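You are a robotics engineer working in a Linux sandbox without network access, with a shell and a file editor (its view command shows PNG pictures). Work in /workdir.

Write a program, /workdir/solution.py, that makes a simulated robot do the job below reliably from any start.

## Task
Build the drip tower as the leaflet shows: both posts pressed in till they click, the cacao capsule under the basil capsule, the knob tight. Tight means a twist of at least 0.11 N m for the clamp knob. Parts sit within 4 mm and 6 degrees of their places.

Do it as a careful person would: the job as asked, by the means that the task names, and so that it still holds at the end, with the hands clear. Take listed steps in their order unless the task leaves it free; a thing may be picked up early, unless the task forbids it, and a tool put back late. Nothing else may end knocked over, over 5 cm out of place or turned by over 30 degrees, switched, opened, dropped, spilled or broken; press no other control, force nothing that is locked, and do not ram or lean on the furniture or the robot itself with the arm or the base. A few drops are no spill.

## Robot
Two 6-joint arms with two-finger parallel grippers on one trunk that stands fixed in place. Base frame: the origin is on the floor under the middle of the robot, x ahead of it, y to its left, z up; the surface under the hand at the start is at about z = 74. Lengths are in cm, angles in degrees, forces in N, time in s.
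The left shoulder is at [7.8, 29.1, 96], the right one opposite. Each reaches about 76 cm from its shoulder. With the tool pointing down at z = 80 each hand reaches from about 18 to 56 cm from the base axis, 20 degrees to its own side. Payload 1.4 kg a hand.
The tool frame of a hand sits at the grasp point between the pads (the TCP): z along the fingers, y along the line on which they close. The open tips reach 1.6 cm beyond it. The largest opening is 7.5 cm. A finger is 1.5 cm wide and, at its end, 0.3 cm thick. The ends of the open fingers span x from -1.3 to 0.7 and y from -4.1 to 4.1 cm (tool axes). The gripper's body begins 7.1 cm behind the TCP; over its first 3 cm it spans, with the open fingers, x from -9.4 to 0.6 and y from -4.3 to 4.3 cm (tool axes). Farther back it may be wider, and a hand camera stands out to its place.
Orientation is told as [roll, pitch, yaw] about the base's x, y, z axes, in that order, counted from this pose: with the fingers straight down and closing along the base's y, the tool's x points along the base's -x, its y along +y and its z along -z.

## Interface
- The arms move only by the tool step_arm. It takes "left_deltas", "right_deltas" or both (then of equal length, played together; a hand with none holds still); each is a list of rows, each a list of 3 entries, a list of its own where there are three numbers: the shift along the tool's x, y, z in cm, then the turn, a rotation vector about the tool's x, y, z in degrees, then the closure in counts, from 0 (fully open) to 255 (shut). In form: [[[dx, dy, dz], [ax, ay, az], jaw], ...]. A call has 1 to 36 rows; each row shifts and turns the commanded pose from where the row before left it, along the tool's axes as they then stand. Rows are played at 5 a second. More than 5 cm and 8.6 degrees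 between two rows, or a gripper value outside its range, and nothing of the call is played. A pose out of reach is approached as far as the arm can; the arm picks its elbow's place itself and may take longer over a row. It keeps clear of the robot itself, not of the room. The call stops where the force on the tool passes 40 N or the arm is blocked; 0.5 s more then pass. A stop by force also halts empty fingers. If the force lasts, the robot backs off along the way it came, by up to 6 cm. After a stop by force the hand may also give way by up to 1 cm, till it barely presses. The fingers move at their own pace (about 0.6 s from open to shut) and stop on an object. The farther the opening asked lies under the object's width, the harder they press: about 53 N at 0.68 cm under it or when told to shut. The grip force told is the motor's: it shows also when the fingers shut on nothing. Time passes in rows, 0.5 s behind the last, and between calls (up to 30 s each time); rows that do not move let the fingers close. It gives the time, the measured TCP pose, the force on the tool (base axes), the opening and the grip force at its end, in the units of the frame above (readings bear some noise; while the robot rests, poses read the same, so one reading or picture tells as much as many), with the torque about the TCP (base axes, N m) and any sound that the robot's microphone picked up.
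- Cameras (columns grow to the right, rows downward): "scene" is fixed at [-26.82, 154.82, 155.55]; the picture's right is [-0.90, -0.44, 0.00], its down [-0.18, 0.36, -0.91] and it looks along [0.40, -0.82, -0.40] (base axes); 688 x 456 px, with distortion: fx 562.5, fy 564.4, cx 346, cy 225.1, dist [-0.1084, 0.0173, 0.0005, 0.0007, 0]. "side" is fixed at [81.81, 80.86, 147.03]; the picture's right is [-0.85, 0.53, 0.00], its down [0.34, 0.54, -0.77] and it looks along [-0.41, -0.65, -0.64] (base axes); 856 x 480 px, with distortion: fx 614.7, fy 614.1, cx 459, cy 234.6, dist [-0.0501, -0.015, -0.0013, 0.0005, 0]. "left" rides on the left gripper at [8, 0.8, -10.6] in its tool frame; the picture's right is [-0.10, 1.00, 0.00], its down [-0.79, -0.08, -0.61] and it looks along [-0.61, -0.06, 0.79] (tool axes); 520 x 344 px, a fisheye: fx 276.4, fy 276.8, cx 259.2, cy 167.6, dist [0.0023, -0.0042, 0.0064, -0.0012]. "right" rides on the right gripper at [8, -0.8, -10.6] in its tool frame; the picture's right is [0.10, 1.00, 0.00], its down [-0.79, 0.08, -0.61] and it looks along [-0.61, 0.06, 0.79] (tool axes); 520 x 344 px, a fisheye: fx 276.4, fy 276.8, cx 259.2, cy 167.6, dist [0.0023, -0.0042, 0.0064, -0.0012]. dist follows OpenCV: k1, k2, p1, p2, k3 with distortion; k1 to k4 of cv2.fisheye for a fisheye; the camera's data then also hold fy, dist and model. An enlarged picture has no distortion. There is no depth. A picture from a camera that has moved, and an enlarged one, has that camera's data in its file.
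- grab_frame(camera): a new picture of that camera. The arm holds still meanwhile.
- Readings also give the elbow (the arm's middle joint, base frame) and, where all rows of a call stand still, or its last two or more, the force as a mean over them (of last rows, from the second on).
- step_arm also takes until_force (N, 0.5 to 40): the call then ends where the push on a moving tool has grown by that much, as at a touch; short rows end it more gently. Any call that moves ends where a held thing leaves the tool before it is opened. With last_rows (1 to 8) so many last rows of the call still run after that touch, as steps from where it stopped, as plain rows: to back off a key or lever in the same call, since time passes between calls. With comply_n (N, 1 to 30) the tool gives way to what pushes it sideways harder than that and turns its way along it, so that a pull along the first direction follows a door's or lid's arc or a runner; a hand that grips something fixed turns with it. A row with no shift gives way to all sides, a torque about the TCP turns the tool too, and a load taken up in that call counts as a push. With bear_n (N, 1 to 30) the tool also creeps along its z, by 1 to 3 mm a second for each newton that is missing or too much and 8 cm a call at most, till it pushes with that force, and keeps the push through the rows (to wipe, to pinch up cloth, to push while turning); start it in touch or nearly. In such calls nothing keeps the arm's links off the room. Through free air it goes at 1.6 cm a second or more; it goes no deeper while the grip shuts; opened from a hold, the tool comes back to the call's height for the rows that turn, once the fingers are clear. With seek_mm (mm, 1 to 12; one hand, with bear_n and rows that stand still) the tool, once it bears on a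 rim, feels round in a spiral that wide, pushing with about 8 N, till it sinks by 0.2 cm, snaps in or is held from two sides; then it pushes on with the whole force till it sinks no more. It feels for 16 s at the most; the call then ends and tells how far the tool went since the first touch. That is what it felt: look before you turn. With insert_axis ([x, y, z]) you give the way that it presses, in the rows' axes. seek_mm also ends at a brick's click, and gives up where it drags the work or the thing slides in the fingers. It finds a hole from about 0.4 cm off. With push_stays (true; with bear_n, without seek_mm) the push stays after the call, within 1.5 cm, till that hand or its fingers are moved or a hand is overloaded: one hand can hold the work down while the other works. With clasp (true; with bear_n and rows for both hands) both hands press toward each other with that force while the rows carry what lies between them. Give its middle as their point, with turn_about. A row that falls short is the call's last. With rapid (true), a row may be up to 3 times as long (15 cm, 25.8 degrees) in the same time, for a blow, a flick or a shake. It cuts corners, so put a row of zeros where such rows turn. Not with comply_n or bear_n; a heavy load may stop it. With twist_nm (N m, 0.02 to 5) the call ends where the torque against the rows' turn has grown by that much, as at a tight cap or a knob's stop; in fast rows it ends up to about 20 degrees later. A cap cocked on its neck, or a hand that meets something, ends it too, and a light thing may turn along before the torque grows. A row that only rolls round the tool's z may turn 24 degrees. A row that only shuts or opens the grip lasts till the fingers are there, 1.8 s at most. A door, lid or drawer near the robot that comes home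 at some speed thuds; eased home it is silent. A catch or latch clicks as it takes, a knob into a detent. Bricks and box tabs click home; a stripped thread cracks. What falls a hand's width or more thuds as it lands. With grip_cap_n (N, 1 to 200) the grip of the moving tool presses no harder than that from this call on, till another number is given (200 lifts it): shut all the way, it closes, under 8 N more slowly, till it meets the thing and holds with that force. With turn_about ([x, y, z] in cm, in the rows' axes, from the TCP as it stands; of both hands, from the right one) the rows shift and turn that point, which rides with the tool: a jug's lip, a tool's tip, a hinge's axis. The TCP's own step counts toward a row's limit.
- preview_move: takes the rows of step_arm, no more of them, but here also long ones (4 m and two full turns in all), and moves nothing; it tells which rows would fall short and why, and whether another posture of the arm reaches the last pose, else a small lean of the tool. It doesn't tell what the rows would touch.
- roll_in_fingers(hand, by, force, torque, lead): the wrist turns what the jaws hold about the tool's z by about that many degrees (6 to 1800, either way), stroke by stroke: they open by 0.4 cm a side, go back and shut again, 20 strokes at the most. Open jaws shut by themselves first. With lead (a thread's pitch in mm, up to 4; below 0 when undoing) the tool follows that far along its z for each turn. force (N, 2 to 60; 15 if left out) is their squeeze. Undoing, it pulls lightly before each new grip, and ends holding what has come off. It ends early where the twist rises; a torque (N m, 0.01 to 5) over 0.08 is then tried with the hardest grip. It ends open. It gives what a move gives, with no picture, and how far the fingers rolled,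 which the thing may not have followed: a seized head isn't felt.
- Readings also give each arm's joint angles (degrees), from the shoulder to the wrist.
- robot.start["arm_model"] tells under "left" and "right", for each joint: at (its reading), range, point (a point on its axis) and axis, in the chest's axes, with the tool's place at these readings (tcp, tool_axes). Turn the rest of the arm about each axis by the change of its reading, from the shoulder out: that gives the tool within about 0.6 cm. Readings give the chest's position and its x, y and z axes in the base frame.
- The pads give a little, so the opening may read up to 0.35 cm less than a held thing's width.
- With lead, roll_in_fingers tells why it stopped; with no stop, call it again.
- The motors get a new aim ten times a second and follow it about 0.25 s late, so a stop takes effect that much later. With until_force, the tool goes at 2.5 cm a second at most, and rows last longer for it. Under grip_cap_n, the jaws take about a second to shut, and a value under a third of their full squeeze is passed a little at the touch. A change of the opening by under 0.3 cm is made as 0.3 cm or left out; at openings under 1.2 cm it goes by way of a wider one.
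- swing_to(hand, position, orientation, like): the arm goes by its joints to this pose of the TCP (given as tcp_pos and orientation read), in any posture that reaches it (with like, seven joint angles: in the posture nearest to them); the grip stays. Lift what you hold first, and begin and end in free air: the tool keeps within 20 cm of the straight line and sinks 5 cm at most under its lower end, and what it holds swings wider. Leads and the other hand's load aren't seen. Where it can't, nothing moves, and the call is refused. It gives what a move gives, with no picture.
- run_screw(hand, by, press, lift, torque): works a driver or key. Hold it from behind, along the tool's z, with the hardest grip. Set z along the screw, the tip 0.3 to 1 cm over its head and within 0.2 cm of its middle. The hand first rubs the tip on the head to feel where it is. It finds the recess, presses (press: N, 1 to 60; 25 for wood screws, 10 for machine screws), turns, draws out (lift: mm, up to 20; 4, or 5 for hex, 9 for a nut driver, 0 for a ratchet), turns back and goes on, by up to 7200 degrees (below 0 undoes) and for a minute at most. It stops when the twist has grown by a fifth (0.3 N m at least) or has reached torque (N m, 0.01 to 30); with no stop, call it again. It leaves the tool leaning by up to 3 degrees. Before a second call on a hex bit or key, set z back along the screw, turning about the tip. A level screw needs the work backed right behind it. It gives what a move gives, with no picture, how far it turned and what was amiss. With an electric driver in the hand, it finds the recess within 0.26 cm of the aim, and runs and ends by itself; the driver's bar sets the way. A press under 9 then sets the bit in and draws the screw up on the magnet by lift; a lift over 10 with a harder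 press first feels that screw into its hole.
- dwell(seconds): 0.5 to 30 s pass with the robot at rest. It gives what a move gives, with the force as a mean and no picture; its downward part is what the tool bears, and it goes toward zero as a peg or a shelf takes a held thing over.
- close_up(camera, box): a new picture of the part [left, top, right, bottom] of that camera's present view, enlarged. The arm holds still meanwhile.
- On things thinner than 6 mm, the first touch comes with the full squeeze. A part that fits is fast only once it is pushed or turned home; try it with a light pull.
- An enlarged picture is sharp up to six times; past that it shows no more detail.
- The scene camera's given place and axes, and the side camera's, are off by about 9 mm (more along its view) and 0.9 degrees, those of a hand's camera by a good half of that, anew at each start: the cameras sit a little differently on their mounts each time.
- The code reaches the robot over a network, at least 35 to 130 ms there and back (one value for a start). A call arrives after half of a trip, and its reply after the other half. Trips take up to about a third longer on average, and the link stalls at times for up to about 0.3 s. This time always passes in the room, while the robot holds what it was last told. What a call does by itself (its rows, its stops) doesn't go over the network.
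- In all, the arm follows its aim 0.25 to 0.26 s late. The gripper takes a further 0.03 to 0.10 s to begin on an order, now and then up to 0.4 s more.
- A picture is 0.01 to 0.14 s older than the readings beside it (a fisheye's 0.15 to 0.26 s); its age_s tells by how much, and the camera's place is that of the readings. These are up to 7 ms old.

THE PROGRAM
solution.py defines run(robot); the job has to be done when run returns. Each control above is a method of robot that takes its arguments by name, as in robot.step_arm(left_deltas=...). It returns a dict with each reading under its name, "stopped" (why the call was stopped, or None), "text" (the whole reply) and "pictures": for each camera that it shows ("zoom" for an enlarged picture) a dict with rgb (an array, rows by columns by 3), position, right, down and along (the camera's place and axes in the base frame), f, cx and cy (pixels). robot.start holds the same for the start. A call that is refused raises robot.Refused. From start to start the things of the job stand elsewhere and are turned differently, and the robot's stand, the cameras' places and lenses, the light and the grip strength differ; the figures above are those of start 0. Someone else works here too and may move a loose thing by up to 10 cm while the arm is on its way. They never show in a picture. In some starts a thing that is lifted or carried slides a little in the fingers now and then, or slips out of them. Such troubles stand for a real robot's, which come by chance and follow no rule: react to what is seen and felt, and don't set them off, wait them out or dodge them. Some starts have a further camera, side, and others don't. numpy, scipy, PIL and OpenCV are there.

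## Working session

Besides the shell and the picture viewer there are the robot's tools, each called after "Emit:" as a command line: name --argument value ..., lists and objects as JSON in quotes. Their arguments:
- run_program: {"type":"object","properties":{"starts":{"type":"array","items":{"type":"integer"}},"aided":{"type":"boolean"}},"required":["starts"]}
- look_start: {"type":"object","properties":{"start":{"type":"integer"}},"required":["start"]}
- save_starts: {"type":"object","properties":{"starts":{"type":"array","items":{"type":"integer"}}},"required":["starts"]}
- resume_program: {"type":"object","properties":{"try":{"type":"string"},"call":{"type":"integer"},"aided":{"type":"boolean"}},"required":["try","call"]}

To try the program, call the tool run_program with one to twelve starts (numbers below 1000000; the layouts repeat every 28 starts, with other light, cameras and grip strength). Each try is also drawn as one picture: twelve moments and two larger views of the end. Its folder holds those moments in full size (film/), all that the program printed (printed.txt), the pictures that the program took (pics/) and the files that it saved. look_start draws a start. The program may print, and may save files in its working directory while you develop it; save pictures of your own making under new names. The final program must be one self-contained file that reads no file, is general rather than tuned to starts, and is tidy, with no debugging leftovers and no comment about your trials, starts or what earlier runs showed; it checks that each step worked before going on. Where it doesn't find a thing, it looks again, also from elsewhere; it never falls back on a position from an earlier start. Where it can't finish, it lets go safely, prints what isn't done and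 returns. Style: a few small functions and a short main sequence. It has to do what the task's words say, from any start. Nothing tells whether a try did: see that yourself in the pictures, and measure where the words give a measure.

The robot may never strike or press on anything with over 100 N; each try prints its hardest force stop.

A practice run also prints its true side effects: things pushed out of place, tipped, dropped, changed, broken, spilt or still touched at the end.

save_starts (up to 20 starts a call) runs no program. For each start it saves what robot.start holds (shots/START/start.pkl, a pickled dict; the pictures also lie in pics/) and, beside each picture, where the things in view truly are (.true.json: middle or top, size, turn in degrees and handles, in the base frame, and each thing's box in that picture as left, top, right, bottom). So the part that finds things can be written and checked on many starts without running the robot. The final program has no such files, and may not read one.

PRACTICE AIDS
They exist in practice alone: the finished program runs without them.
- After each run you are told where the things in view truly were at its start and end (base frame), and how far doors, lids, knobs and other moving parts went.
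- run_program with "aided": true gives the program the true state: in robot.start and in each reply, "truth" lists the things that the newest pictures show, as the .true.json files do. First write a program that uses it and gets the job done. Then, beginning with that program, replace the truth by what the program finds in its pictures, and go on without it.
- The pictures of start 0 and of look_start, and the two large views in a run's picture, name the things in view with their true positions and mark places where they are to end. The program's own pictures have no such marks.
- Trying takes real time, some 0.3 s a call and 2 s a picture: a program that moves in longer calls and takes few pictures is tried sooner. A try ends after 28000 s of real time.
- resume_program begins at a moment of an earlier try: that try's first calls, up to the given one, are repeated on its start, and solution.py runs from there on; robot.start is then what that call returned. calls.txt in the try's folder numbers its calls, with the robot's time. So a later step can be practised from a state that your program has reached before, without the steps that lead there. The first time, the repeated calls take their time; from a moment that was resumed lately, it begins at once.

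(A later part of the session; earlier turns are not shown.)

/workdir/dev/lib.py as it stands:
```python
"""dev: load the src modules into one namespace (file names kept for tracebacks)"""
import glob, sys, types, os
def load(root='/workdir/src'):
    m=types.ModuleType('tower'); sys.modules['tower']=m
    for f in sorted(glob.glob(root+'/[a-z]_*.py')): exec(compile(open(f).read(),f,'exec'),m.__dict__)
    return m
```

```bash
cd /workdir; cat src/h_find.py src/j_grasp.py
```

```text
# ---------------------------------------------------------------- finding the things

SURVEY = [  # swing from the shoulder (outward), distance from it, height, the tool's turn beyond the swing, its tilt
    (28, 26, 96, 10, -4), (-5, 23, 94, -25, -10), (-45, 28, 96, 15, -3), (-48, 40, 100, 25, 8), (-30, 47, 100, -15, 18),
    (-22, 36, 101, 0, 14), (-8, 46, 99, 22, 15), (8, 36, 100, -15, 12), (20, 44, 100, -5, 16)]
UPPER_HALVES = (30, 0, 280, 230), (240, 0, 490, 230)
WHOLE_TABLE = (16, -64), (88, 72)
USUAL_SCORE = {FLASK: .76, GLASS: .82, RESERVOIR: .8, LID: .88, SPREADER: .9, KNOB: .9}
BROWN, GREEN, GOLD = ((.15, -1), (2, 2)), ((-2, .3), (-.1, 2)), ((-1, .3), (2, 2))  # ranges of tint beyond the table's
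TINTS = {  # a ring on the part, a tint, and the least and the greatest share of the ring that has it
    CACAO: (ring(1.3, 2.1), BROWN, .2, 1), BASIL: (ring(1.3, 2.1), GREEN, .2, 1),
    RESERVOIR: (ring(3.1, 3.2), GOLD, .2, 1), GLASS: (ring(2.85, 3.7), GOLD, 0, .25)}


class TopView:
    """What several views show of level planes over a region of the table, with the known things left out."""
    CELL, BORDER = .2, 120

    def __init__(self, views, region, known=()):
        self.origin = np.array(region[0], float)
        self.cells = (np.subtract(region[1], region[0]) / self.CELL / 8).astype(int) * 8
        self.sources, self.fields = [], {}
        for view in views:
            masks = [view.picture.mask(thing.shape.solids, inv(view.camera) @ thing.pose) for thing in known]
            self.sources.append((view.picture, view.camera, np.min([view.free] + masks, 0)))

    def place(self, row, column):
        return self.origin + self.CELL * np.array([row, column])

    def planes(self, height):
        """For each view, the plane at this height as an image (rows along x), and how much each cell counts."""
        grid = np.moveaxis(np.mgrid[3.5:self.cells[0]:8, 3.5:self.cells[1]:8], 0, -1) * self.CELL + self.origin
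        points = np.dstack([grid, np.full(grid.shape[:2], TABLE + height)])
        for picture, camera, free in self.sources:
            seen = apply(inv(camera), points)
            maps = np.dstack([picture.pixels(seen), 1 / (1 + (norm(seen, axis=2) / 40) ** 6)]).astype(np.float32)
            u, v, weight = cv2.split(cv2.resize(maps, tuple(self.cells[::-1])))
            yield cv2.remap(picture.smooth, u, v, cv2.INTER_LINEAR), weight * cv2.remap(free, u, v, cv2.INTER_NEAREST)

    def field(self, height):
        """The two layers of the views' mean edge field in the plane at this height, with an empty border."""
        if height not in self.fields:
            total, weights = 0, .05
            for image, weight in self.planes(height):
                total, weights = total + edge_field(image) * weight[..., None], weights + weight
            field = cv2.GaussianBlur(total / weights[..., None], (0, 0), .8)
            self.fields[height] = [np.pad(layer, self.BORDER) for layer in cv2.split(field)]
        return self.fields[height]

    def candidates(self, shape, count):
        """The poses on the table at which an upright shape's level edges show best."""
        level = np.abs(shape.directions[:, Z]) < .01
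        yaws, stride = (np.arange(0, 360, 5), 2) if shape.symmetry < 4 else ([0], 1)
        points, directions, scores = shape.points[level][::stride], shape.directions[level][::stride], []
        for yaw in yaws:
            spots, tangents, score = apply(turn(Z, yaw), points), apply(turn(Z, yaw), directions), 0
            starts = np.round(spots[:, :2] / self.CELL).astype(int) + self.BORDER
            for (i, j), z, (a, b) in zip(starts, spots[:, Z], doubled(tangents)):
                window = np.s_[i:i + self.cells[0]:stride, j:j + self.cells[1]:stride]
                score = score + a * self.field(round(z * 4) / 4)[0][window] - b * self.field(round(z * 4) / 4)[1][window]
            scores.append(score)
        which = np.argmax(scores, 0)
        return [shift(*self.place(stride * i, stride * j), TABLE) @ turn(Z, yaws[which[i, j]])
                for i, j in peaks(np.max(scores, 0), 11, count)]

    def busy_spots(self, count):
        """The places with the most edges, not counting long straight lines."""
        total, weights = 0, .05
        for image, weight in self.planes(2):
            field = edge_field(image, 3) * weight[..., None]
            lines = norm(cv2.GaussianBlur(field, (0, 0), 30), axis=2)
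            total = total + cv2.GaussianBlur(norm(field, axis=2), (0, 0), 10) - 2 * lines
            weights = weights + cv2.blur(weight, (31, 31))
        return [self.place(i, j) for i, j in peaks(total / weights, 31, count)]


def peaks(image, size, count):
    rows, columns = np.nonzero(image == cv2.dilate(image, np.ones((size, size), np.uint8)))
    order = np.argsort(-image[rows, columns])[:count]
    return zip(rows[order], columns[order])


def survey(arm, stray):
    """Views of the arm's side of the table: from each free place a whole picture and two enlarged ones."""
    views = []
    for swing, distance, height, extra, tilt in SURVEY + stray * arm.random.uniform(-1, 1, np.shape(SURVEY)) * [12, 4, 3, 15, 6]:
        place = shoulder(arm.side) @ turn(Z, swing * arm.side) @ shift(distance, 0, height - 96)
        T = place @ pointing(extra * arm.side, tilt)
        if joint_room(arm.joints_for(T)) > 3 and arm.room(arm.joints_for(T), arm.scene.obstacles(arm)) > 3:
            with suppress(Trouble):
                arm.travel(T)
                views += [arm.snap(box) for box in (None, *UPPER_HALVES)]
    arm.park()
    return views


def survey_all(scene, stray=0):
    for arm in scene.arms:
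        arm.opening = FULL_OPENING
        arm.park()
    return [view for arm in scene.arms for view in survey(arm, stray)]


def wood_patches(view):
    """Poses for the base where a view shows a red-brown patch of about its size."""
    top = TopView([view], WHOLE_TABLE)
    image, weight = next(top.planes(2.95))
    tint = np.log(image[..., 0] + 5) - np.log(image[..., 2] + 5)
    for level in np.percentile(tint[weight > .1], 35) + [.2, .35, .5]:
        wood = cv2.morphologyEx(((tint > level) & (weight > .02)).astype(np.uint8), cv2.MORPH_OPEN, np.ones((13, 13)))
        for contour in cv2.findContours(wood, cv2.RETR_EXTERNAL, cv2.CHAIN_APPROX_SIMPLE)[0]:
            middle, sides, angle = cv2.minAreaRect(contour[..., ::-1].copy())
            short, long = np.sort(sides) * top.CELL
            if 8 < short < 16 and 14 < long < 27:
                for yaw in np.array([0, 180]) + angle + 90 * (sides[0] < sides[1]):
                    yield shift(*top.place(*middle), TABLE) @ turn(Z, yaw)


def find_base(scene, views):
    """Looks for the base with one arm that is not calibrated yet."""
    base, fits = scene[BASE], []
    for view in views:
        for T in wood_patches(view):
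            with view:
                guess, prior = inv(view.arm.camera) @ T, np.diag(spread(1.2, 2, 4, 4) ** 2)
                fit = Fit(view.picture, base.shape, guess, prior, scene.screens(view.arm, [base]))
            if fit.score > .65 and fit.count > 100 and (not base.known or abs(wrap(heading(T) - heading(base.T))) < 45):
                fits.append((fit.score ** 3 * fit.count, fit, view, T))
    if fits:
        _, fit, view, T = max(fits, key=lambda entry: entry[0])
        with view:
            if not base.known:
                base.put(T, spread(20, 0, 0, 30))
            scene.absorb(view.arm, base, fit)


def review(scene, views, things):
    """Corrects the estimate by the things in each of the views. Returns the things' mean score."""
    fits = []
    for view in views:
        with view:
            fits += scene.watch(view.arm, view.picture, things).values()
    return mean_score(fits)


def mean_score(fits):
    return sum(fit.score * fit.count for fit in fits) / (1 + sum(fit.count for fit in fits if fit.count >= 10))


def tints(picture, pixels):
    """How much more red than green, and green than blue, the pixels are."""
    return -np.diff(np.log(picture.sample(pixels[None])[0] + 8), axis=1)


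def table_tint(views):
    points = np.moveaxis(np.mgrid[30:60:2, -45:55:2, TABLE:TABLE + 1], 0, -1).reshape(-1, 3)
    samples = []
    for view in views:
        pixels = view.picture.pixels(apply(inv(view.camera), points))
        samples.append(tints(view.picture, pixels)[view.picture.shows(pixels) & (pixels[:, Y] < 120)])
    return np.median(np.vstack(samples), 0)


def right_colour(views, thing):
    if thing.name not in TINTS or (thing.name in CAPSULES and lean(thing.pose) > 45):
        return True
    patch, (low, high), least, most = TINTS[thing.name]
    points = apply(thing.pose, patch)
    tint = np.array([tints(v.picture, v.picture.pixels(apply(inv(v.camera), points))) - v.arm.grey for v in views])
    return least <= ((tint > low) & (tint < high)).all(2).mean() <= most


def best_views(views, shape, T, count):
    """The views that show a shape at T largest and with little of it behind the fingers."""
    worth = []
    for view in views:
        points = apply(inv(view.camera) @ T, shape.skin)
        pixels = view.picture.pixels(points)
        column, row = pixels[view.picture.shows(pixels)].astype(int).T
        worth.append((view.free[row, column].sum() / len(points)) ** 2 * view.picture.focal[0] ** .5 / norm(points[0]))
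    return [views[i] for i in np.argsort(worth)[::-1][:count] if worth[i] > .25 * max(worth)]


def suppose(scene, thing, T):
    """Takes a thing to rest on the table at about T; a rack with the parts still missing. Returns them all."""
    thing.put(T, spread(.3, .02, .2, 3) if lean(T) < 3 else spread(.4, .15, 3, 6))
    parts = [scene[name] for name in RACKED.get(thing.name, ()) if not scene[name].known]
    for part in parts:
        part.put(T @ RACKED[thing.name][part.name], spread(.1, .05, 1, 2), like=thing)
    return [thing] + parts


def judge(scene, views, thing, T):
    """How well the views together bear out that the thing is at about T; 1 is as well as usual."""
    views, usual = best_views(views, thing.shape, T, 4), USUAL_SCORE.get(thing.name, .95)
    if not views or overlaps(scene, thing, T):
        return 0
    with scene.belief.trial():
        group = suppose(scene, thing, T)
        if review(scene, views, group) < .7 * usual or not right_colour(views, thing):
            return 0
        return review(scene, views, group) / usual - .1 * (lean(T) > 170)


def overlaps(scene, thing, T):
    others, middle = scene.known([thing]), apply(T, thing.shape.bounds[0])
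    if any(norm((apply(other.pose, solid.middle) - middle)[:2]) < 2 for other in others for solid in other.shape.solids):
        return True
    return clearance(as_balls(apply(T, thing.shape.skin)), [(other.shape, other.pose) for other in others], False) < -.45


def accept_best(scene, views, guesses, least):
    """Of guesses (thing and pose), takes the convincing ones, best first."""
    scores = [judge(scene, views, thing, T) for thing, T in guesses]
    for i in np.argsort(scores)[::-1]:
        thing, T = guesses[i]
        if scores[i] > least and not thing.known and not overlaps(scene, thing, T):
            review(scene, best_views(views, thing.shape, T, 6), suppose(scene, thing, T))


def resting_poses(shape):
    """The ways in which a shape can rest on the table, with its middle over the origin."""
    hull = ConvexHull(shape.skin[:, ::2])
    faces = norm(np.diff(hull.points[hull.simplices], axis=1)[:, 0], axis=1)
    leans = np.degrees(np.arctan2(hull.equations[:, 0], -hull.equations[:, 1]))[faces > 1.2].round()
    for T in turn(Y, np.unique(np.abs(np.r_[0, leans]))):
        T = shift(*-apply(T, shape.bounds[0])[:2], -apply(T, shape.skin)[:, Z].min()) @ T
        yield from turn(Z, np.arange(0, 360, 360 if abs(lean(T) - 90) > 85 and shape.symmetry > 4 else 15)) @ T


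def spot_guesses(scene, views, thing, spots):
    """The poses in which the thing fits best near the spots."""
    fits = []
    for spot in spots:
        for view in best_views(views, thing.shape, shift(*spot, TABLE), 1):
            with scene.belief.trial(), view:
                for T in resting_poses(thing.shape):
                    thing.put(shift(*spot, TABLE) @ T, spread(1.2, .1, 2 * (lean(T) > 1), 7))
                    fit = scene.fit(view.arm, view.picture, thing)
                    fits.append((fit.score * (fit.count > 30) + .1 * (lean(T) < 1), view.arm.camera @ fit.T))
    return [(thing, T) for _, T in sorted(fits, key=lambda entry: -entry[0])[:12]]


def upright_guesses(top, things):
    return [(thing, T @ flip) for thing in things if not thing.known for T in top.candidates(thing.shape, 8)
            for flip in turn(Z, [0, 180][:1 + (thing.name == POST_RACK)])]


def find(scene, views, things, region):
    """Looks for the things in a region of the views: upright first, then fallen over."""
    whole = [view for view in views if view.picture.fisheye is not None]
    for least in (.93, .87):
        accept_best(scene, views, upright_guesses(TopView(whole, region, scene.known()), things), least)
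    for thing in things:
        if not thing.known:
            top = TopView(whole, region, scene.known())
            spots = top.busy_spots(int(top.cells.prod() ** .5 / 30))
            accept_best(scene, views, upright_guesses(top, [thing]) + spot_guesses(scene, views, thing, spots), .82)


def learn_scene(scene, views):
    """Calibrates both arms on the base, ties the frame of the room to it, and finds all other things."""
    for arm in scene.arms:
        own = [view for view in views if view.arm is arm and view.picture.fisheye is not None]
        for view in own[:2]:
            with view:
                scene.watch_fingers(arm, view.picture)
        find_base(scene, own)
        arm.grey = table_tint(own)
    if scene[BASE].known:
        review(scene, [view for view in views if view.picture.fisheye is not None] * 2, [scene[BASE]])
        scene.belief.update(lambda: (np.zeros(6), scene[BASE].slopes()), 1e-6 * np.eye(6))
        racked = [name for parts in RACKED.values() for name in parts]
        find(scene, views, [t for t in scene.things.values() if not t.known and t.name not in racked], WHOLE_TABLE)
        review(scene, views, scene.known())


# ---------------------------------------------------------------- choosing grasps

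def grip(z, width, x=0, azimuth=0, out=0):
    """How far down a part the fingertips go, and how wide it is there; its z stays in the hand's middle plane."""
    return shift(x, 0, z) @ turn(Z, azimuth) @ shift(y=out), width


def pinch(tilt):
    """The tool at a tilt, with the lowest point of its fingertips level with the origin."""
    return shift(z=.37 * np.abs(np.cos(tilt * DEG)) + .7 * np.abs(np.sin(tilt * DEG))) @ pointing(0, tilt) @ inv(PAD)


def arm_grips(neck):
    return [grip(.2, 1.7, neck, azimuth) for azimuth in (0, 180)] + [grip(.3, 3.1, 0, azimuth) for azimuth in (90, -90)]


def ring_grips(radius):
    return [grip(.2, .73, ARM_REACH, azimuth, out) for azimuth in range(0, 360, 20) for out in (radius, -radius)
            if out * np.sin(azimuth * DEG) < 2]


GRIPS = {  # the squeeze and the grips
    FLASK: (25, [grip(2.1, 5.7), grip(5.5, 3.1)]), FUNNEL: (20, [grip(2, 4.9)]), GLASS: (25, [grip(4.85, 5.14)]),
    RESERVOIR: (25, [grip(4.55, 5.72), grip(5.55, 5.72)]), FILTER: (25, [grip(5.8, .5)]), CACAO: (15, [grip(.95, 4.28)]),
    BASIL: (15, [grip(.95, 4.28)]), SPREADER: (20, [grip(.75, 5.15)]), LID: (20, [grip(.75, 5.7)]),
    KNOB: (30, [grip(1.3, 3)]), NEEDLE: (20, [grip(6.8, 1.65)]), SMALL_ARM: (60, arm_grips(3.4)),
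    LARGE_ARM: (60, arm_grips(3.2)), LONG_POST: (60, [grip(z, 2.7) for z in (6.4, 8.9, 11.4)]),
    SHORT_POST: (60, [grip(z, 2.7) for z in (5.4, 7.9)])}
ROUGH_GRIPS = {SMALL_ARM: ring_grips(3.1), LARGE_ARM: ring_grips(3.4)}  # good enough for a move on the table
TILTS = np.r_[-10:60:5, 60:121:10]
STAND_OFF = 7
Grasp = namedtuple('Grasp', 'cost arm T width')  # T is the tool's pose in the part's frame


def alike(shape):
    """The turns that leave a shape as it is."""
    return turn(Z, np.arange(shape.symmetry) * 360 / shape.symmetry)


def opening_for(width):
    return min(max(width + 1.7, 2.6), FULL_OPENING)


def grasp_costs(arm, thing, P, grasps, width, rise, obstacles):
    """How awkward it is to take or leave the thing at P with each of the grasps; inf where it can't be done.

    Once the thing is in the hand, less room is asked for.
    """
    tools, spare = P @ grasps, -.3 if thing.holder else .15
    q = arm.joints_for(np.array([tools, tools @ shift(z=-3), tools @ shift(z=-STAND_OFF), shift(z=rise) @ tools]))
    room, costs = joint_room(q).min(0), np.full(grasps.shape[:-2], np.inf)
    usable = room > (.5 if thing.holder else 4)
    if usable.any():
        q = q[:, usable]
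        balls = arm.balls(q, opening_for(width))
        gaps = clearance(balls, obstacles, False).min(0)
        if not thing.holder:
            gaps = np.minimum(gaps, 2 * clearance(balls[:3], [(thing.shape, P)], False).min(0))
        over_table = balls[0, ..., Z] - balls[0, ..., 3] - TABLE - .7 * (balls[0, ..., 3] > 0)
        free = (gaps > spare) & (over_table.min(-1) > spare - .1)
        costs[usable] = np.where(free, .5 / np.maximum(gaps, .1) + 12 / room[usable] + ((q[0, :, 4] - 90) / 50) ** 2
                                 + (q[0, :, 5] / 100) ** 2 + ((180 - lean(tools[usable]) - 15) / 35) ** 2, np.inf)
    return costs


def rise_from(scene, thing, P):
    """How far the thing has to be lifted from P to come free."""
    heights = np.arange(2, 13)
    free = clearance(carry(shift(z=heights) @ P, as_balls(thing.shape.skin)), scene.furniture([thing])) > 1
    return heights[free.argmax()]


def ways_to_take(scene, thing, grips, obstacles, P=None):
    """The best grasp for each arm, grip and tilt by which the thing can be taken.

    Those that hide it from the camera, or were tried before, rank lower.
    """
    P = thing.pose if P is None else P
    ways, rise = [], rise_from(scene, thing, P)
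    tilts = TILTS if lean(P) < 20 else np.r_[TILTS, -TILTS[TILTS > 10]]
    for arm, (place, width) in itertools.product(scene.arms, grips):
        grasps = alike(thing.shape) @ place @ pinch(tilts[:, None])
        costs = grasp_costs(arm, thing, P, grasps, width, rise, obstacles)
        eyes = (P @ grasps @ shift(z=-2.5) @ arm.mount.T)[costs < np.inf, :3, 3]
        costs[costs < np.inf] += 1.5 * hidden(eyes, apply(P, thing.shape.bounds[0]), [(*entry, 0) for entry in obstacles])
        for T in scene.tried:
            costs += 3 * (norm((P @ grasps - T) * [1, 1, 1, .2], axis=(2, 3)) < .6)
        ways += [Grasp(row.min(), arm, T[row.argmin()], width) for row, T in zip(costs, grasps) if row.min() < np.inf]
    return sorted(ways, key=lambda way: way.cost)


def plan_transfer(scene, thing, ways, P, rise):
    """Of the ways to take the thing, the best one by which it can also be left at P, coming from rise above."""
    best, obstacles = Grasp(np.inf, None, None, 0), scene.furniture([thing])
    for way in ways:
        if way.cost < best.cost:
            cost = way.cost + grasp_costs(way.arm, thing, P, alike(thing.shape) @ way.T, way.width, rise, obstacles).min()
            best = min(best, way._replace(cost=cost), key=lambda plan: plan.cost)
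    return best if best.arm else None


def best_turn(arm, thing, P, rise):
    """Of the turns that leave the held thing as it is, the one that suits the hand best at P."""
    turns = alike(thing.shape)
    costs = grasp_costs(arm, thing, P, turns @ inv(thing.T), arm.width, rise, arm.scene.furniture())
    if not np.isfinite(costs).any():
        raise Trouble(f'the {thing.name} cannot be set down as it is held')
    return turns[costs.argmin()]


def rest_places(scene, thing, keep_out):
    """Poses on free parts of the table, best first: near, roomy, upright, and turned the way the tower needs."""
    spots = shift(*np.mgrid[34:53:3, -44:47:3].reshape(2, -1), TABLE)
    ways = [(abs(yaw) / 15, turn(Z, 180 + yaw)) for yaw in (range(-135, 136, 15) if thing.shape.symmetry == 1 else [0])]
    if thing.holder:
        ways += [(30, pointing(azimuth, 10) @ thing.T) for azimuth in (-40, 0, 40)]
    elif lean(thing.pose) > 10:
        level = turn(Z, -np.degrees(np.arctan2(thing.pose[Y, Z], thing.pose[X, Z]))) @ thing.pose
        ways += [(6 + abs(yaw) / 15, turn(Z, yaw) @ level) for yaw in range(-90, 91, 30)]
    places = []
    for cost, way in ways:
        poses = spots @ shift(*-apply(way, thing.shape.bounds[0])[:2], -apply(way, thing.shape.skin)[:, Z].min()) @ way
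        balls = carry(poses, np.c_[thing.shape.skin, np.full(len(thing.shape.skin), 2)])
        gaps = 2 + clearance(balls, scene.furniture([thing]) + keep_out, False)
        radii = np.min([norm(spots[:, :2, 3] - arm.root.T[:2, 3], axis=1) for arm in scene.arms], 0)
        costs = cost + 12 / np.maximum(gaps, .1) + norm(spots[:, :3, 3] - thing.middle, axis=1) / 15 + np.abs(radii - 38) / 8
        costs += 20 * (balls[..., X].min(1) < 29)
        places += [(costs[i], poses[i]) for i in np.argsort(costs)[:25] if gaps[i] > 2]
    return [P for _, P in sorted(places, key=lambda place: place[0])]
```

```bash
cd /workdir; cat src/k_handle.py src/m_build.py src/z_main.py
```

```text
# ---------------------------------------------------------------- taking and leaving a part

SLIP = spread(.15, .15, 2, 2)


def sight(arm, thing, sigma):
    """A close look at a thing that may have moved by about sigma, and a wider one if it is not there nor hidden."""
    for wider, tries in ((0, 0), (1, 24)):
        thing.shake(sigma * (1 + 3 * wider))
        fit = look(arm, thing.middle, thing.shape.bounds[1] + 1.5 + 2 * wider, [thing], tries)[thing]
        if is_seen(thing, fit) or fit.count < 10:
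            return
    raise Lost(thing)


def reach_for(thing, grasp):
    """Brings the open fingers round the thing."""
    arm = grasp.arm
    arm.scene.tried.append(thing.pose @ grasp.T)
    arm.other.park()
    arm.opening = opening_for(grasp.width)
    arm.travel(thing.pose @ grasp.T @ shift(z=-STAND_OFF))
    sight(arm, thing, spread(.15, .02, .3, 2) if lean(thing.pose) < 4 else SLIP)
    arm.aim(thing.pose @ grasp.T @ shift(z=-2.5), 1.5)
    sight(arm, thing, spread(.03, .01, .1, .3))
    arm.aim(thing.pose @ grasp.T @ shift(z=-.9), .6)
    arm.slide(thing.pose @ grasp.T, .4)


def close_on(thing, grasp, force):
    grasp.arm.grip(force)
    if not -.5 < grasp.arm.width - grasp.width < .35:
        raise Lost(thing)


def take(thing, grasp):
    """Picks the thing up and lifts it free."""
    arm = grasp.arm
    reach_for(thing, grasp)
    close_on(thing, grasp, GRIPS[thing.name][0])
    thing.origin, arm.scene.clicked = thing.pose, False
    thing.put(thing.pose, spread(.1, .05, 1, 1.5), like=thing, holder=arm)
    lift_free(arm)
    sight(arm, thing, SLIP / 2)


def lift_free(arm):
    arm.slide(shift(z=rise_from(arm.scene, arm.held, arm.held.pose)) @ arm.pose, .7)


def let_go(arm, width):
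    """Opens the hand and draws it back."""
    arm.relax()
    if thing := arm.held:
        thing.put(thing.pose, spread(.06, .06, .7, .7), like=thing)
    arm.set_opening(opening_for(width))
    ways = arm.pose @ shift(z=-np.arange(0, STAND_OFF + 1))
    arm.slide(ways[np.minimum.accumulate(joint_room(arm.joints_for(ways)) > 1).sum() - 1])


def lower(arm, P, up, most, least=3):
    """Lowers the held thing along up till it bears on P with the least force. Returns how far above P it stays.

    Where it sticks on the way, it is wiggled, and pressed with the most force at most.
    """
    thing, force, step = arm.held, 0, .4

    def height():
        return (thing.pose - P)[:3, 3] @ up
    while force <= most and height() > -.6 and (height() > .25 or force < least):
        before = height()
        arm.slide(shift(*(before - step) * up) @ P @ inv(thing.T), .3, arm.load(P[:3, 3], -force * up))
        if force > 2 and before - height() < step / 2:
            arm.wiggle(thing.pose[:3, 3], .3 + force / 30, 3 * (thing.shape.symmetry < 24))
        stuck = before - height() < step / 2
        force, step = (force + 1.5, .3) if stuck else (max(force - 1.5, 0), np.clip(height(), .3, min(step + .1, 1)))
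    return height()


def put_down(arm, P):
    """Sets the held thing down at P."""
    thing, rise = arm.held, rise_from(arm.scene, arm.held, P)
    P = P @ best_turn(arm, thing, P, rise + 1)
    arm.travel(shift(z=rise + 1) @ P @ inv(thing.T))
    with suppress(Lost):
        sight(arm, thing, SLIP)
    arm.aim(shift(z=rise - 1.2) @ P @ inv(thing.T), .6)
    lower(arm, P, UP, 3)
    let_go(arm, arm.width)
    sight(arm, thing, SLIP)


def put_back(arm):
    """Sets the held thing down where it came from, or else on a free place."""
    scene, thing = arm.scene, arm.held
    arm.relax()
    with suppress(Trouble):
        lift_free(arm)
    arm.other.park()
    for P in [thing.origin] + rest_places(scene, thing, []):
        if plan_transfer(scene, thing, [Grasp(0, arm, inv(thing.T), arm.width)], P, rise_from(scene, thing, P) + 1):
            return put_down(arm, P)
    raise Trouble(f'there is no place for the {thing.name}')


def clear_hands(scene):
    """After a move that has failed, gets both hands empty and clear."""
    for arm in scene.arms:
        arm.rest(1)
        if arm.held and arm.width < .25:
            scene.forget(arm.held)
        if arm.held:
            put_back(arm)
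        elif not arm.opening or arm.room(arm.q, scene.furniture()) < 1:
            let_go(arm, arm.width)


def set_aside(scene, thing, keep_out=()):
    """Moves a loose thing to a free and handy place on the table, or else a neighbour that is in the way."""
    grips = GRIPS[thing.name][1] + ROUGH_GRIPS.get(thing.name, [])
    ways = ways_to_take(scene, thing, grips, scene.furniture([thing]))
    for P in rest_places(scene, thing, list(keep_out))[:200] if ways else ():
        if grasp := plan_transfer(scene, thing, ways, P, 3):
            take(thing, grasp)
            return put_down(grasp.arm, P)
    for other in sorted(scene.loose([thing]), key=lambda other: norm(other.middle - thing.middle))[:3]:
        if len(ways_to_take(scene, thing, grips, scene.furniture([thing, other]))) > len(ways):
            return set_aside(scene, other, [*keep_out, (Shape().solid(ring(9, -5), ring(9, 5)), shift(*thing.middle))])
    if apply(thing.pose, thing.shape.skin)[:, Z].max() > TABLE + 3.5:
        raise Trouble(f'the {thing.name} cannot be taken from where it is')
    pull_nearer(scene, thing, grips)


# ---------------------------------------------------------------- building the tower

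# x and z: the seat on the support; entry and release: how far over its seat the part begins to go in, and is let go
Step = namedtuple('Step', 'name support x z entry release')
LEAFLET = [
    Step(FLASK, BASE, RECESS_X, 2.4, .6, 0), Step(FUNNEL, FLASK, 0, 5.6, .9, 0),
    Step(LONG_POST, BASE, SOCKET_X, .94, 2.06, 0), Step(SMALL_ARM, LONG_POST, 0, 13.57, 1.62, 0),
    Step(SHORT_POST, LONG_POST, 0, 13.2, 2, 0), Step(GLASS, SMALL_ARM, ARM_REACH, -2.42, 2.5, 0),
    Step(FILTER, GLASS, 0, 1.3, 5.6, 0), Step(CACAO, FILTER, 0, .5, 6.75, 4.5), Step(BASIL, FILTER, 0, 2.67, 4.58, 2.3),
    Step(SPREADER, GLASS, 0, 6.3, 2.15, 0), Step(LARGE_ARM, SHORT_POST, 0, 10.35, 1.45, 0),
    Step(KNOB, SHORT_POST, 0, 11.94, 1.15, .7), Step(RESERVOIR, LARGE_ARM, ARM_REACH, -2.22, 2.3, 0),
    Step(LID, RESERVOIR, 0, 6.8, .6, 0), Step(NEEDLE, LID, 0, -4.8, 6.4, 0)]
UNFASTENED = {LONG_POST: .9, SHORT_POST: .9, KNOB: .9}  # how high these may stand till they are pressed or screwed home
HOVER = .45


def seat(scene, step):
    """Where the part belongs: on its support, and turned as the base is."""
    support = scene[step.support]
    if support.shape.symmetry > 4:
        return support.pose @ turn(Z, heading(scene[BASE].pose) - heading(support.pose)) @ shift(step.x, 0, step.z)
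    turns = support.pose @ alike(support.shape)
    return turns[np.abs(wrap(heading(turns) - heading(scene[BASE].pose))).argmin()] @ shift(step.x, 0, step.z)


def mouth(scene, step):
    return (seat(scene, step) @ shift(z=step.entry))[:3, 3]


def in_seat(scene, step, high=0):
    thing = scene[step.name]
    miss = inv(seat(scene, step)) @ thing.pose
    turned = thing.shape.symmetry < 24 and abs(wrap(heading(miss), 360 / thing.shape.symmetry)) > 6
    return norm(miss[:2, 3]) < .4 and abs(miss[Z, 3]) < .35 + high and lean(miss) < 6 and not turned


def look_from_both_sides(scene, step, point, tries=0):
    """Returns whether the part showed, and whether its support did or else the parts that hide the support."""
    part, support = scene[step.name], scene[step.support]
    looks = [look(arm, point, 5, (support, part), tries) for arm in scene.arms]
    seen = {thing for fits in looks for thing in fits if is_seen(thing, fits[thing])}
    covered = all(fits[support].count < 25 for fits in looks) and not seen.isdisjoint(scene.built)
    return part in seen, support in seen or covered


def line_up(arm, step, spin):
    """Brings the held part right over its seat, by looking from both sides."""
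    scene, thing, doubt = arm.scene, arm.held, SLIP
    for attempt in range(5):
        thing.shake(doubt)
        scene.belief.shake([scene[BASE], *scene.built], scene[BASE].pose, doubt * [.3, .3, 0, 0, 0, .15])
        seen = look_from_both_sides(scene, step, mouth(scene, step) + [0, 0, 1], 24 * (doubt[0] > SLIP[0]))
        if not all(seen) and doubt[0] > SLIP[0]:
            raise Lost(scene[step.support] if seen[0] else thing)
        doubt = SLIP / 6 if all(seen) else 4 * SLIP
        P = seat(scene, step) @ shift(z=step.entry + HOVER) @ spin
        miss = between(thing.pose, P)
        if all(seen) and attempt and norm(miss[:2]) < .08 and norm(miss[3:]) < 1.5 * DEG:
            return
        if all(seen):
            arm.drop_to(P @ inv(thing.T), thing.T[:3, 3])


def insert(arm, step):
    """Sets the held part into its seat; where it catches on the rim, lifts it and lines it up anew."""
    scene, thing = arm.scene, arm.held
    rise = rise_from(scene, thing, seat(scene, step))
    spin = best_turn(arm, thing, seat(scene, step) @ shift(z=step.release), rise + .5 - step.release)
    arm.travel(seat(scene, step) @ shift(z=rise + .5) @ spin @ inv(thing.T))
    arm.aim(seat(scene, step) @ shift(z=step.entry + 1.2) @ spin @ inv(thing.T), .5)
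    point = mouth(scene, step)
    arm.other.opening = FULL_OPENING
    arm.other.travel(viewpoint(arm.other, point, [thing, scene[step.support]], [point - arm.camera[:3, 3]]))
    is_post = thing.shape.symmetry == 4
    for _ in range(4):
        line_up(arm, step, spin)
        P = seat(scene, step) @ shift(z=step.release) @ spin
        if lower(arm, P, P[:3, Z], 12 if is_post else 6, 0 if step.name in CAPSULES else 3) < (1.1 if is_post else .4):
            return
        arm.slide(P @ shift(z=step.entry + 1.2 - step.release) @ inv(thing.T), .5)
    raise Trouble(f'the {thing.name} does not go in')


def shows_at_seat(scene, step, P):
    """Looks for the part at about P; if it does not show, also from other places."""
    thing, sights = scene[step.name], []
    for attempt in range(3):
        thing.put(P, spread(.1, .2, 1.5, 1.5) * (1 + attempt), like=scene[step.support])
        if look_from_both_sides(scene, step, thing.middle)[0]:
            return True
        for arm in scene.arms if attempt < 2 else ():
            sights.append(thing.middle - arm.camera[:3, 3])
            with suppress(Trouble):
                arm.travel(viewpoint(arm, thing.middle, [thing], sights, tilt=15))
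    scene.forget(thing)
    return False


def carry_to_seat(scene, step):
    """Sets the part into its seat, or first moves it to where it can be taken in the right way."""
    thing = scene[step.name]
    ways = ways_to_take(scene, thing, GRIPS[step.name][1], scene.furniture([thing]))
    P = seat(scene, step)
    grasp = plan_transfer(scene, thing, ways, P @ shift(z=step.release), rise_from(scene, thing, P) + 1 - step.release)
    if not grasp:
        return set_aside(scene, thing)
    take(thing, grasp)
    insert(grasp.arm, step)
    let_go(grasp.arm, grasp.width)
    if not shows_at_seat(scene, step, seat(scene, step) if step.name in CAPSULES else thing.pose):
        raise Lost(thing)


def press_home(scene, step):
    """Takes the post that stands in its socket and presses it down, harder and harder, till it clicks."""
    post = scene[step.name]
    ways = ways_to_take(scene, post, GRIPS[step.name][1], scene.furniture([post]))
    if not ways:
        raise Trouble(f'the {post.name} cannot be reached')
    arm = ways[0].arm
    reach_for(post, ways[0])
    close_on(post, ways[0], 60)
    arm.relax()
    for force in range(9, 40, 3):
        if not scene.clicked:
            arm.push(arm.pose, arm.load(post.middle, -force * post.pose[:3, Z]), .5)
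    let_go(arm, ways[0].width)
    sight(arm, post, spread(.1, .2, 1, 1))
    if not scene.clicked:
        raise Trouble(f'the {post.name} does not click')


KNOB_HOLD = shift(z=1.14) @ pinch(45)
KNOB_WIDTH, KNOB_PITCH, KNOB_SQUEEZE, KNOB_TWIST = 3, .125, 40, .22


def widest_swing(scene, knob):
    """The arm that can swing farthest round the knob, and the ends of that swing as turns of KNOB_HOLD."""
    angles, swings = np.arange(-150, 151, 2) - heading(knob.pose), []
    for arm in scene.arms:
        q = arm.joints_for(knob.pose @ turn(Z, angles) @ KNOB_HOLD)
        usable = joint_room(q) > 8
        usable[usable] = clearance(arm.balls(q[usable], opening_for(KNOB_WIDTH)), scene.furniture([knob])) > .3
        swings.append((arm, angles[usable]))
    arm, angles = max(swings, key=lambda swing: len(swing[1]))
    if len(angles) < 15:
        raise Trouble('the knob cannot be reached')
    return arm, angles[0], angles[-1]


def swing(arm, knob, start, end, press=0, **options):
    """Swings the hand round the knob. Returns the turn at which it got to, and whether the twist stopped it."""
    q = arm.reach(knob.pose @ turn(Z, start + (end - start) * eased(abs(end - start) / 6)) @ KNOB_HOLD)
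    try:
        arm.play(q + arm.load(knob.middle, (0, 0, -press), q=q), **options)
    except Stopped as stop:
        if 'torque' not in str(stop):
            raise
        return end + wrap(heading(inv(knob.pose) @ arm.pose @ inv(KNOB_HOLD)) - end), True
    return end, False


def screw_tight(scene, step):
    """Turns the knob down its stud, stroke by stroke, till it resists three strokes running."""
    knob, resisted = scene[KNOB], 0
    arm, low, high = widest_swing(scene, knob)
    angle = (low + high) / 2
    grasp = Grasp(0, arm, turn(Z, angle) @ KNOB_HOLD, KNOB_WIDTH)
    reach_for(knob, grasp)
    for _ in range(int(3600 / (high - low))):
        start, _ = swing(arm, knob, angle, (low + high) / 2 if resisted else high)
        close_on(knob, grasp, KNOB_SQUEEZE)
        angle, stopped = swing(arm, knob, start, low, 3, twist_nm=KNOB_TWIST)
        arm.relax()
        arm.set_opening(opening_for(KNOB_WIDTH))
        gap = (inv(seat(scene, step)) @ knob.pose)[Z, 3]
        knob.T = knob.T @ shift(z=-np.clip(gap, 0, KNOB_PITCH * (start - angle) / 360))
        resisted = resisted + 1 if stopped else 0
        if resisted == 3:
            break
    swing(arm, knob, angle, (low + high) / 2)
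    let_go(arm, KNOB_WIDTH)
    sight(arm, knob, spread(.05, .3, 1, 1))
    if resisted < 3:
        raise Trouble('the knob does not get tight')


# ---------------------------------------------------------------- the job

def explore(scene):
    """Surveys the table, and once more from other places while something is missing."""
    for stray in (0, 1, 1):
        if not scene[BASE].known:
            learn_scene(scene, survey_all(scene, stray))
        elif len(scene.known()) < len(SHAPES):
            search_views(scene, survey_all(scene, stray), WHOLE_TABLE)
    if not scene[BASE].known:
        raise Trouble('the base cannot be found')


def find_again(scene, step, thing):
    """A part that was lost over its seat may have fallen in."""
    P = seat(scene, step) @ shift(z=step.release * (step.name == KNOB))
    if not (thing.name == step.name and norm((thing.pose - P)[:2, 3]) < 3 and shows_at_seat(scene, step, P)):
        scene.lost = None
        search(scene, thing)


def advance(scene, step):
    """Makes the next move toward having this step of the leaflet done."""
    thing = scene[step.name]
    if missing := [other for other in (scene[BASE], scene.lost, thing) if other and not other.known]:
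        return find_again(scene, step, missing[0])
    if not scene.built and not base_is_near(scene):
        return bring_base_nearer(scene)
    if not in_seat(scene, step, UNFASTENED.get(step.name, 0)):
        return carry_to_seat(scene, step)
    if step.name == KNOB:
        screw_tight(scene, step)
    elif step.name in UNFASTENED and not scene.clicked:
        press_home(scene, step)
    if in_seat(scene, step):
        scene.built.append(thing)
        for part in scene.built[-2:]:
            part.shake(SLIP)


def persist(scene, step):
    """Goes on till the step is done, and gets the hands clear after each move that fails."""
    failures, failed = 0, False
    for _ in range(40):
        try:
            clear_hands(scene) if failed else advance(scene, step)
            failed = False
        except Trouble as trouble:
            print(f'{step.name}: {trouble}')
            failures, failed = failures + 1, True
            if isinstance(trouble, Lost) and not trouble.thing.holder and trouble.thing not in scene.built:
                scene.forget(trouble.thing)
        if scene[step.name] in scene.built:
            return
        if failures > 8:
            break
    raise Trouble(f'the {step.name} could not be built in')


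def build(scene):
    for step in LEAFLET[len(scene.built):]:
        persist(scene, step)


def withdraw(scene):
    """Leaves both hands empty and clear of the tower."""
    with suppress(Trouble):
        clear_hands(scene)
    for arm in scene.arms:
        with suppress(Trouble):
            if arm.held:
                lower(arm, shift(z=TABLE - apply(arm.held.pose, arm.held.shape.skin)[:, Z].min()) @ arm.held.pose, UP, 3)
        with suppress(Trouble):
            if not arm.opening:
                let_go(arm, arm.width)
            arm.park()


def run(robot):
    scene = Scene()
    for name in ('left', 'right'):
        Arm(robot, scene, name)
    try:
        explore(scene)
        build(scene)
    except Trouble as trouble:
        print(f'Giving up, as {trouble}. Not done:', ', '.join(step.name for step in LEAFLET[len(scene.built):]))
    withdraw(scene)
```

```bash
cd /workdir; cat dev/harness.py dev/build.py dev/ed.py dev/lg dev/cfg.json; cat solution.py; ls runs; df -h . | tail -1
```

```text
"""dev: runs the src program with a trace and checkpoints"""
import os; os.environ['OMP_NUM_THREADS']=os.environ['OPENBLAS_NUM_THREADS']='1'
import resource,sys,glob,pickle,time,traceback,json,shutil,re,numpy as np
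import lib,rec
np.set_printoptions(precision=2,suppress=True,linewidth=220,legacy='1.25')
CFG=json.load(open('/workdir/dev/cfg.json'))
def save(sc,path):
    R=sc.arms[0].robot
    for a in sc.arms: a.robot=None
    pickle.dump(sc,open(path,'wb'))
    for a in sc.arms: a.robot=R
def restore(m,path,robot):
    sc=pickle.load(open(path,'rb'))
    for a in sc.arms: a.robot=robot
    for t in sc.things.values(): t.shape=m.SHAPES[t.name]; t.__dict__.setdefault('origin',None)
    for a in sc.arms: a.__dict__.setdefault('sent',m.links(a.side,a.command)[6])
    for k,v in dict(tried=[],clicked=False,lost=None).items(): sc.__dict__.setdefault(k,v)
    return sc
def instrument(m,robot,S,out,checkpoints=True):
    def say(*a): print(f"{robot.n+S['n0']:4d}",' '*S['depth'],*a,file=out,flush=True); S['t']=robot.last.get('t',S['t'])
    m.say=say
    def short(x):
        if isinstance(x,(m.Thing,m.Arm,m.Step)): return x.name
        if isinstance(x,m.Grasp): return f'{x.arm.name} tilt{180-m.lean(x.T):.0f} cost{x.cost:.1f}'
        if isinstance(x,float): return f'{x:.2f}'
        return ''
    def trace(owner,name,after=None,before=None,quiet=False):
        if not hasattr(owner,name): return
        f=getattr(owner,name)
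        def w(*a,**k):
            if before: before(*a)
            if not quiet: say(name,*filter(None,map(short,a)))
            S['depth']+=1
            try: r=f(*a,**k)
            except m.Trouble as e:
                if not getattr(e,'told',0): say('!!',type(e).__name__,e); e.told=1
                raise
            finally: S['depth']-=1
            try:
                if after: after(r,*a,**(k if name=='slide' else {}))
            except Exception as e: say('trace error',name,repr(e))
            return r
        setattr(owner,name,w)
    def ck(sc,*a):
        if not any(x.held for x in sc.arms) and S['depth']==0:
            if 't' not in robot.last: sc.arms[0].rest(.5)
            if checkpoints: save(sc,f"ck_{robot.n+S['n0']}_{robot.last['t']:.1f}.pkl")
    def true(th):
        t=robot.truth.get(th.name)
        return f"true {t['centre']} yaw{t['yaw']} tilt{t['tilt']} z{t['foot_top_z']}" if t and CFG.get('truth') else ''
    def on_look(r,arm,p,rad,first=(),tries=0): say(' look',arm.name,*[f'{t.name.split()[-1][:4]}:{f.score:.2f}/{f.count}' for t,f in r.items() if f.count>=10 or t in first])
    def on_play(r,arm,*a):
        r=robot.last; extra=[l for l in r['text'].split('\n') if not re.match(r'(t:|left|right|chest|stops so far)',l)]
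        if extra: say(' TEXT',extra)
    def on_slide(r,arm,T,step=1,load=0):
        r=robot.last
        if np.any(load): say(' push',m.between(arm.pose,T)*[1,1,1,57,57,57],'F',r[arm.name+'_wrist_force'],'w',arm.width,f'z {arm.pose[2,3]:.2f}',(f'foot {arm.held.pose[:3,3]} lean {m.lean(arm.held.pose):.1f}' if arm.held else ''))
    def on_seated(r,sc,st,*a):
        th=sc[st.name]; d=m.inv(m.seat(sc,st))@th.pose; say(' seated',th.name,r,d[:3,3],f'lean {m.lean(d):.1f} yaw {m.heading(d):.1f} z {th.pose[2,3]:.2f}',true(th))
    def on_learn(r,sc,*a): say('missing',[t.name for t in sc.things.values() if not t.known],'leaning',[(t.name,round(m.lean(t.T))) for t in sc.known() if m.lean(t.T)>4])
    trace(m,'advance',before=ck)
    for n in('search','set_aside','put_down','put_back','clear_hands','insert','let_go','line_up','pull_nearer','survey_all'): trace(m,n)
    for n in('press_home','screw_tight'): trace(m,n,after=on_seated)
    trace(m,'swing',after=lambda r,a,k,s,e,*x:x and say(f' swing {s:.0f}->{r[0]:.0f} {r[1]}',m.between(k.pose@m.turn(2,r[0]),a.pose@m.inv(m.KNOB_HOLD))*[1,1,1,57,57,57],robot.last[a.name+'_moment'],true(k)),quiet=True)
    trace(m,'search_views',after=on_learn,quiet=True)
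    trace(m,'take',after=lambda r,th,g:say(' held',f'w {g.arm.width} f {g.arm.squeeze}',m.between(m.inv(g.T),th.T)*[1,1,1,57,57,57]))
    trace(m,'drag',after=lambda r,a,b,h,w:say(' base',b.pose[:2,3],f'{m.heading(b.pose):.0f}','wanted',w[-1],true(b)))
    trace(m,'lower',after=lambda r,a,P,*x:say(f' lowered to {r:.2f}',(a.held.pose-P)[:2,3],true(a.held)),quiet=True)
    trace(m.Arm,'wiggle',after=lambda r,a,*x:say(f' wiggle -> z {a.pose[2,3]:.2f}',a.held.pose[:3,3]),quiet=True)
    trace(m.Arm,'drop_to',before=lambda a,T,tip:S.update(d=m.apply(T,tip)-m.apply(a.pose,tip),k=robot.n),after=lambda r,a,T,tip:say(' drop',S['d'],'x',robot.n-S['k'],'->',m.apply(T,tip)-m.apply(a.pose,tip)),quiet=True)
    trace(m,'look',after=on_look,quiet=True); trace(m,'shows_at_seat',after=on_seated,quiet=True); trace(m,'learn_scene',after=on_learn,quiet=True)
    looks=open(S.get('looks','looks.pkl'),'wb')
    def on_watch(r,sc,arm,p,things,tries=0):
        if p is S.get('snap'):
            back=m.inv(arm.camera); pickle.dump(dict(n=robot.n+S['n0'],i=robot.n,arm=arm.name,poses={t.name:back@t.pose for t in sc.known()},held={t.name for t in sc.known() if t.holder},
                arms=[(a is arm,a.width,back@a.pose,back@a.frames(a.q)[1:4]) for a in sc.arms],fits={t.name:(f.score,f.count) for t,f in r.items()}),looks); looks.flush()
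    trace(m.Arm,'snap',after=lambda r,*a:S.update(snap=r.picture),quiet=True); trace(m,'look',after=lambda r,arm,*a:on_watch(r,arm.scene,arm,S['snap'],0),quiet=True)
    trace(m.Arm,'play',after=on_play,quiet=True); trace(m.Arm,'slide',after=on_slide,quiet=True)
def begin(m,robot,S):
    if not robot.start['t']:
        sc=m.Scene(); [m.Arm(robot,sc,n) for n in('left','right')]; return sc
    dt=lambda f:abs(float(f.split('_')[-1][:-4])-robot.start['t'])
    for f in sorted([f for f in sorted(glob.glob("/workdir/runs/*/ck_*.pkl"),reverse=True) if dt(f)<10],key=lambda f:round(dt(f))):
        sc=restore(m,f,robot); q=[a.q for a in sc.arms]
        for a in sc.arms: a.read(robot.start)
        if np.abs(np.subtract(q,[a.q for a in sc.arms])).max()<1: S['n0']=int(os.path.basename(f).split('_')[1]); return sc
    raise SystemExit('no checkpoint')
def job(m,sc):
    try:
        if not sc[m.BASE].known: m.explore(sc)
        m.build(sc)
    finally: m.withdraw(sc)
def run(robot):
    shutil.copytree('/workdir/src','src',dirs_exist_ok=True); m=lib.load(os.path.abspath('src')); robot=rec.Recorder(robot); S=dict(depth=0,n0=0,t=0); t0=time.time()
    sc=begin(m,robot,S); instrument(m,robot,S,open('log.txt','w'))
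    if CFG.get('stop'): m.LEAFLET[:]=m.LEAFLET[:CFG['stop']]
    try:
        if CFG.get('extra'): exec(open('/workdir/dev/'+CFG['extra']).read(),{**m.__dict__,'sc':sc,'robot':robot,'m':m})
        else: job(m,sc)
        print('finished')
    except Exception as e: m.say(traceback.format_exc()); print('ended:',repr(e))
    print(len(sc.built),'built; calls',robot.n,f'wall {time.time()-t0:.0f} cpu {time.process_time():.0f} MB {resource.getrusage(0).ru_maxrss//1000}'); save(sc,'end.pkl')
"""build.py [final|dev]: writes /workdir/solution.py"""
import sys,glob
if sys.argv[1]=='final':
    open('/workdir/solution.py','w').write(''.join(open(f).read() for f in sorted(glob.glob('/workdir/src/[a-z]_*.py'))))
else:
    open('/workdir/solution.py','w').write("import sys; sys.path.insert(0,'/workdir/dev')\nfrom harness import run\n")
import re
def sub(f,a,b):
    s=open('/workdir/src/'+f).read(); assert s.count(a)==1,(f,a,s.count(a)); open('/workdir/src/'+f,'w').write(s.replace(a,b))
def func(f,name,new):
    s=open('/workdir/src/'+f).read(); m=re.search(r'^( *)def '+name+r'\(.*?(?=\n\n\1\S|\n\n\n|\Z)',s,re.S|re.M); assert m,name
    open('/workdir/src/'+f,'w').write((s[:m.start()]+new.strip('\n')+('\n' if m.end()==len(s) else '')+s[m.end():]).replace('\n\n\n\n\n','\n\n').replace('\n\n\n\n','\n\n'))
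#!/bin/bash
# lg RUN [from] [to]: the trace without tracebacks
grep -E '^ *[0-9]+ ' /workdir/runs/$1/log.txt | grep -v "TEXT \['stops" | awk -v a=${2:-0} -v b=${3:-99999} '$1>=a&&$1<=b' | sed -E 's/ +/ /g; s/\[ /[/g; s/ \]/]/g; s/\b0\./\./g' | cut -c1-${W:-190}
{"truth":1}
import sys; sys.path.insert(0,'/workdir/dev')
from harness import run
002_start0
003_start0
004_start0
005_start0
006_start0
007_start0
007_start15
007_start4
008_start4
009_start4
010_start4
011_start0
011_start13
011_start19
011_start5
012_start0
012_start14
013_start1
013_start3
014_start1
015_start1
015_start4
016_start1
016_start4
017_start1
017_start4
018_start1
019_start1
020_start1
021_start12
021_start17
021_start2
021_start29
021_start32
021_start9
022_start10
022_start11
022_start13
022_start14
022_start19
022_start7
023_start28
023_start31
023_start33
023_start34
023_start35
023_start37
023_start38
023_start40
023_start47
024_start37
025_start20
025_start21
025_start22
025_start23
025_start24
025_start25
025_start26
025_start27
025_start63
/dev/vda        252G   11G   71G  13% /
```

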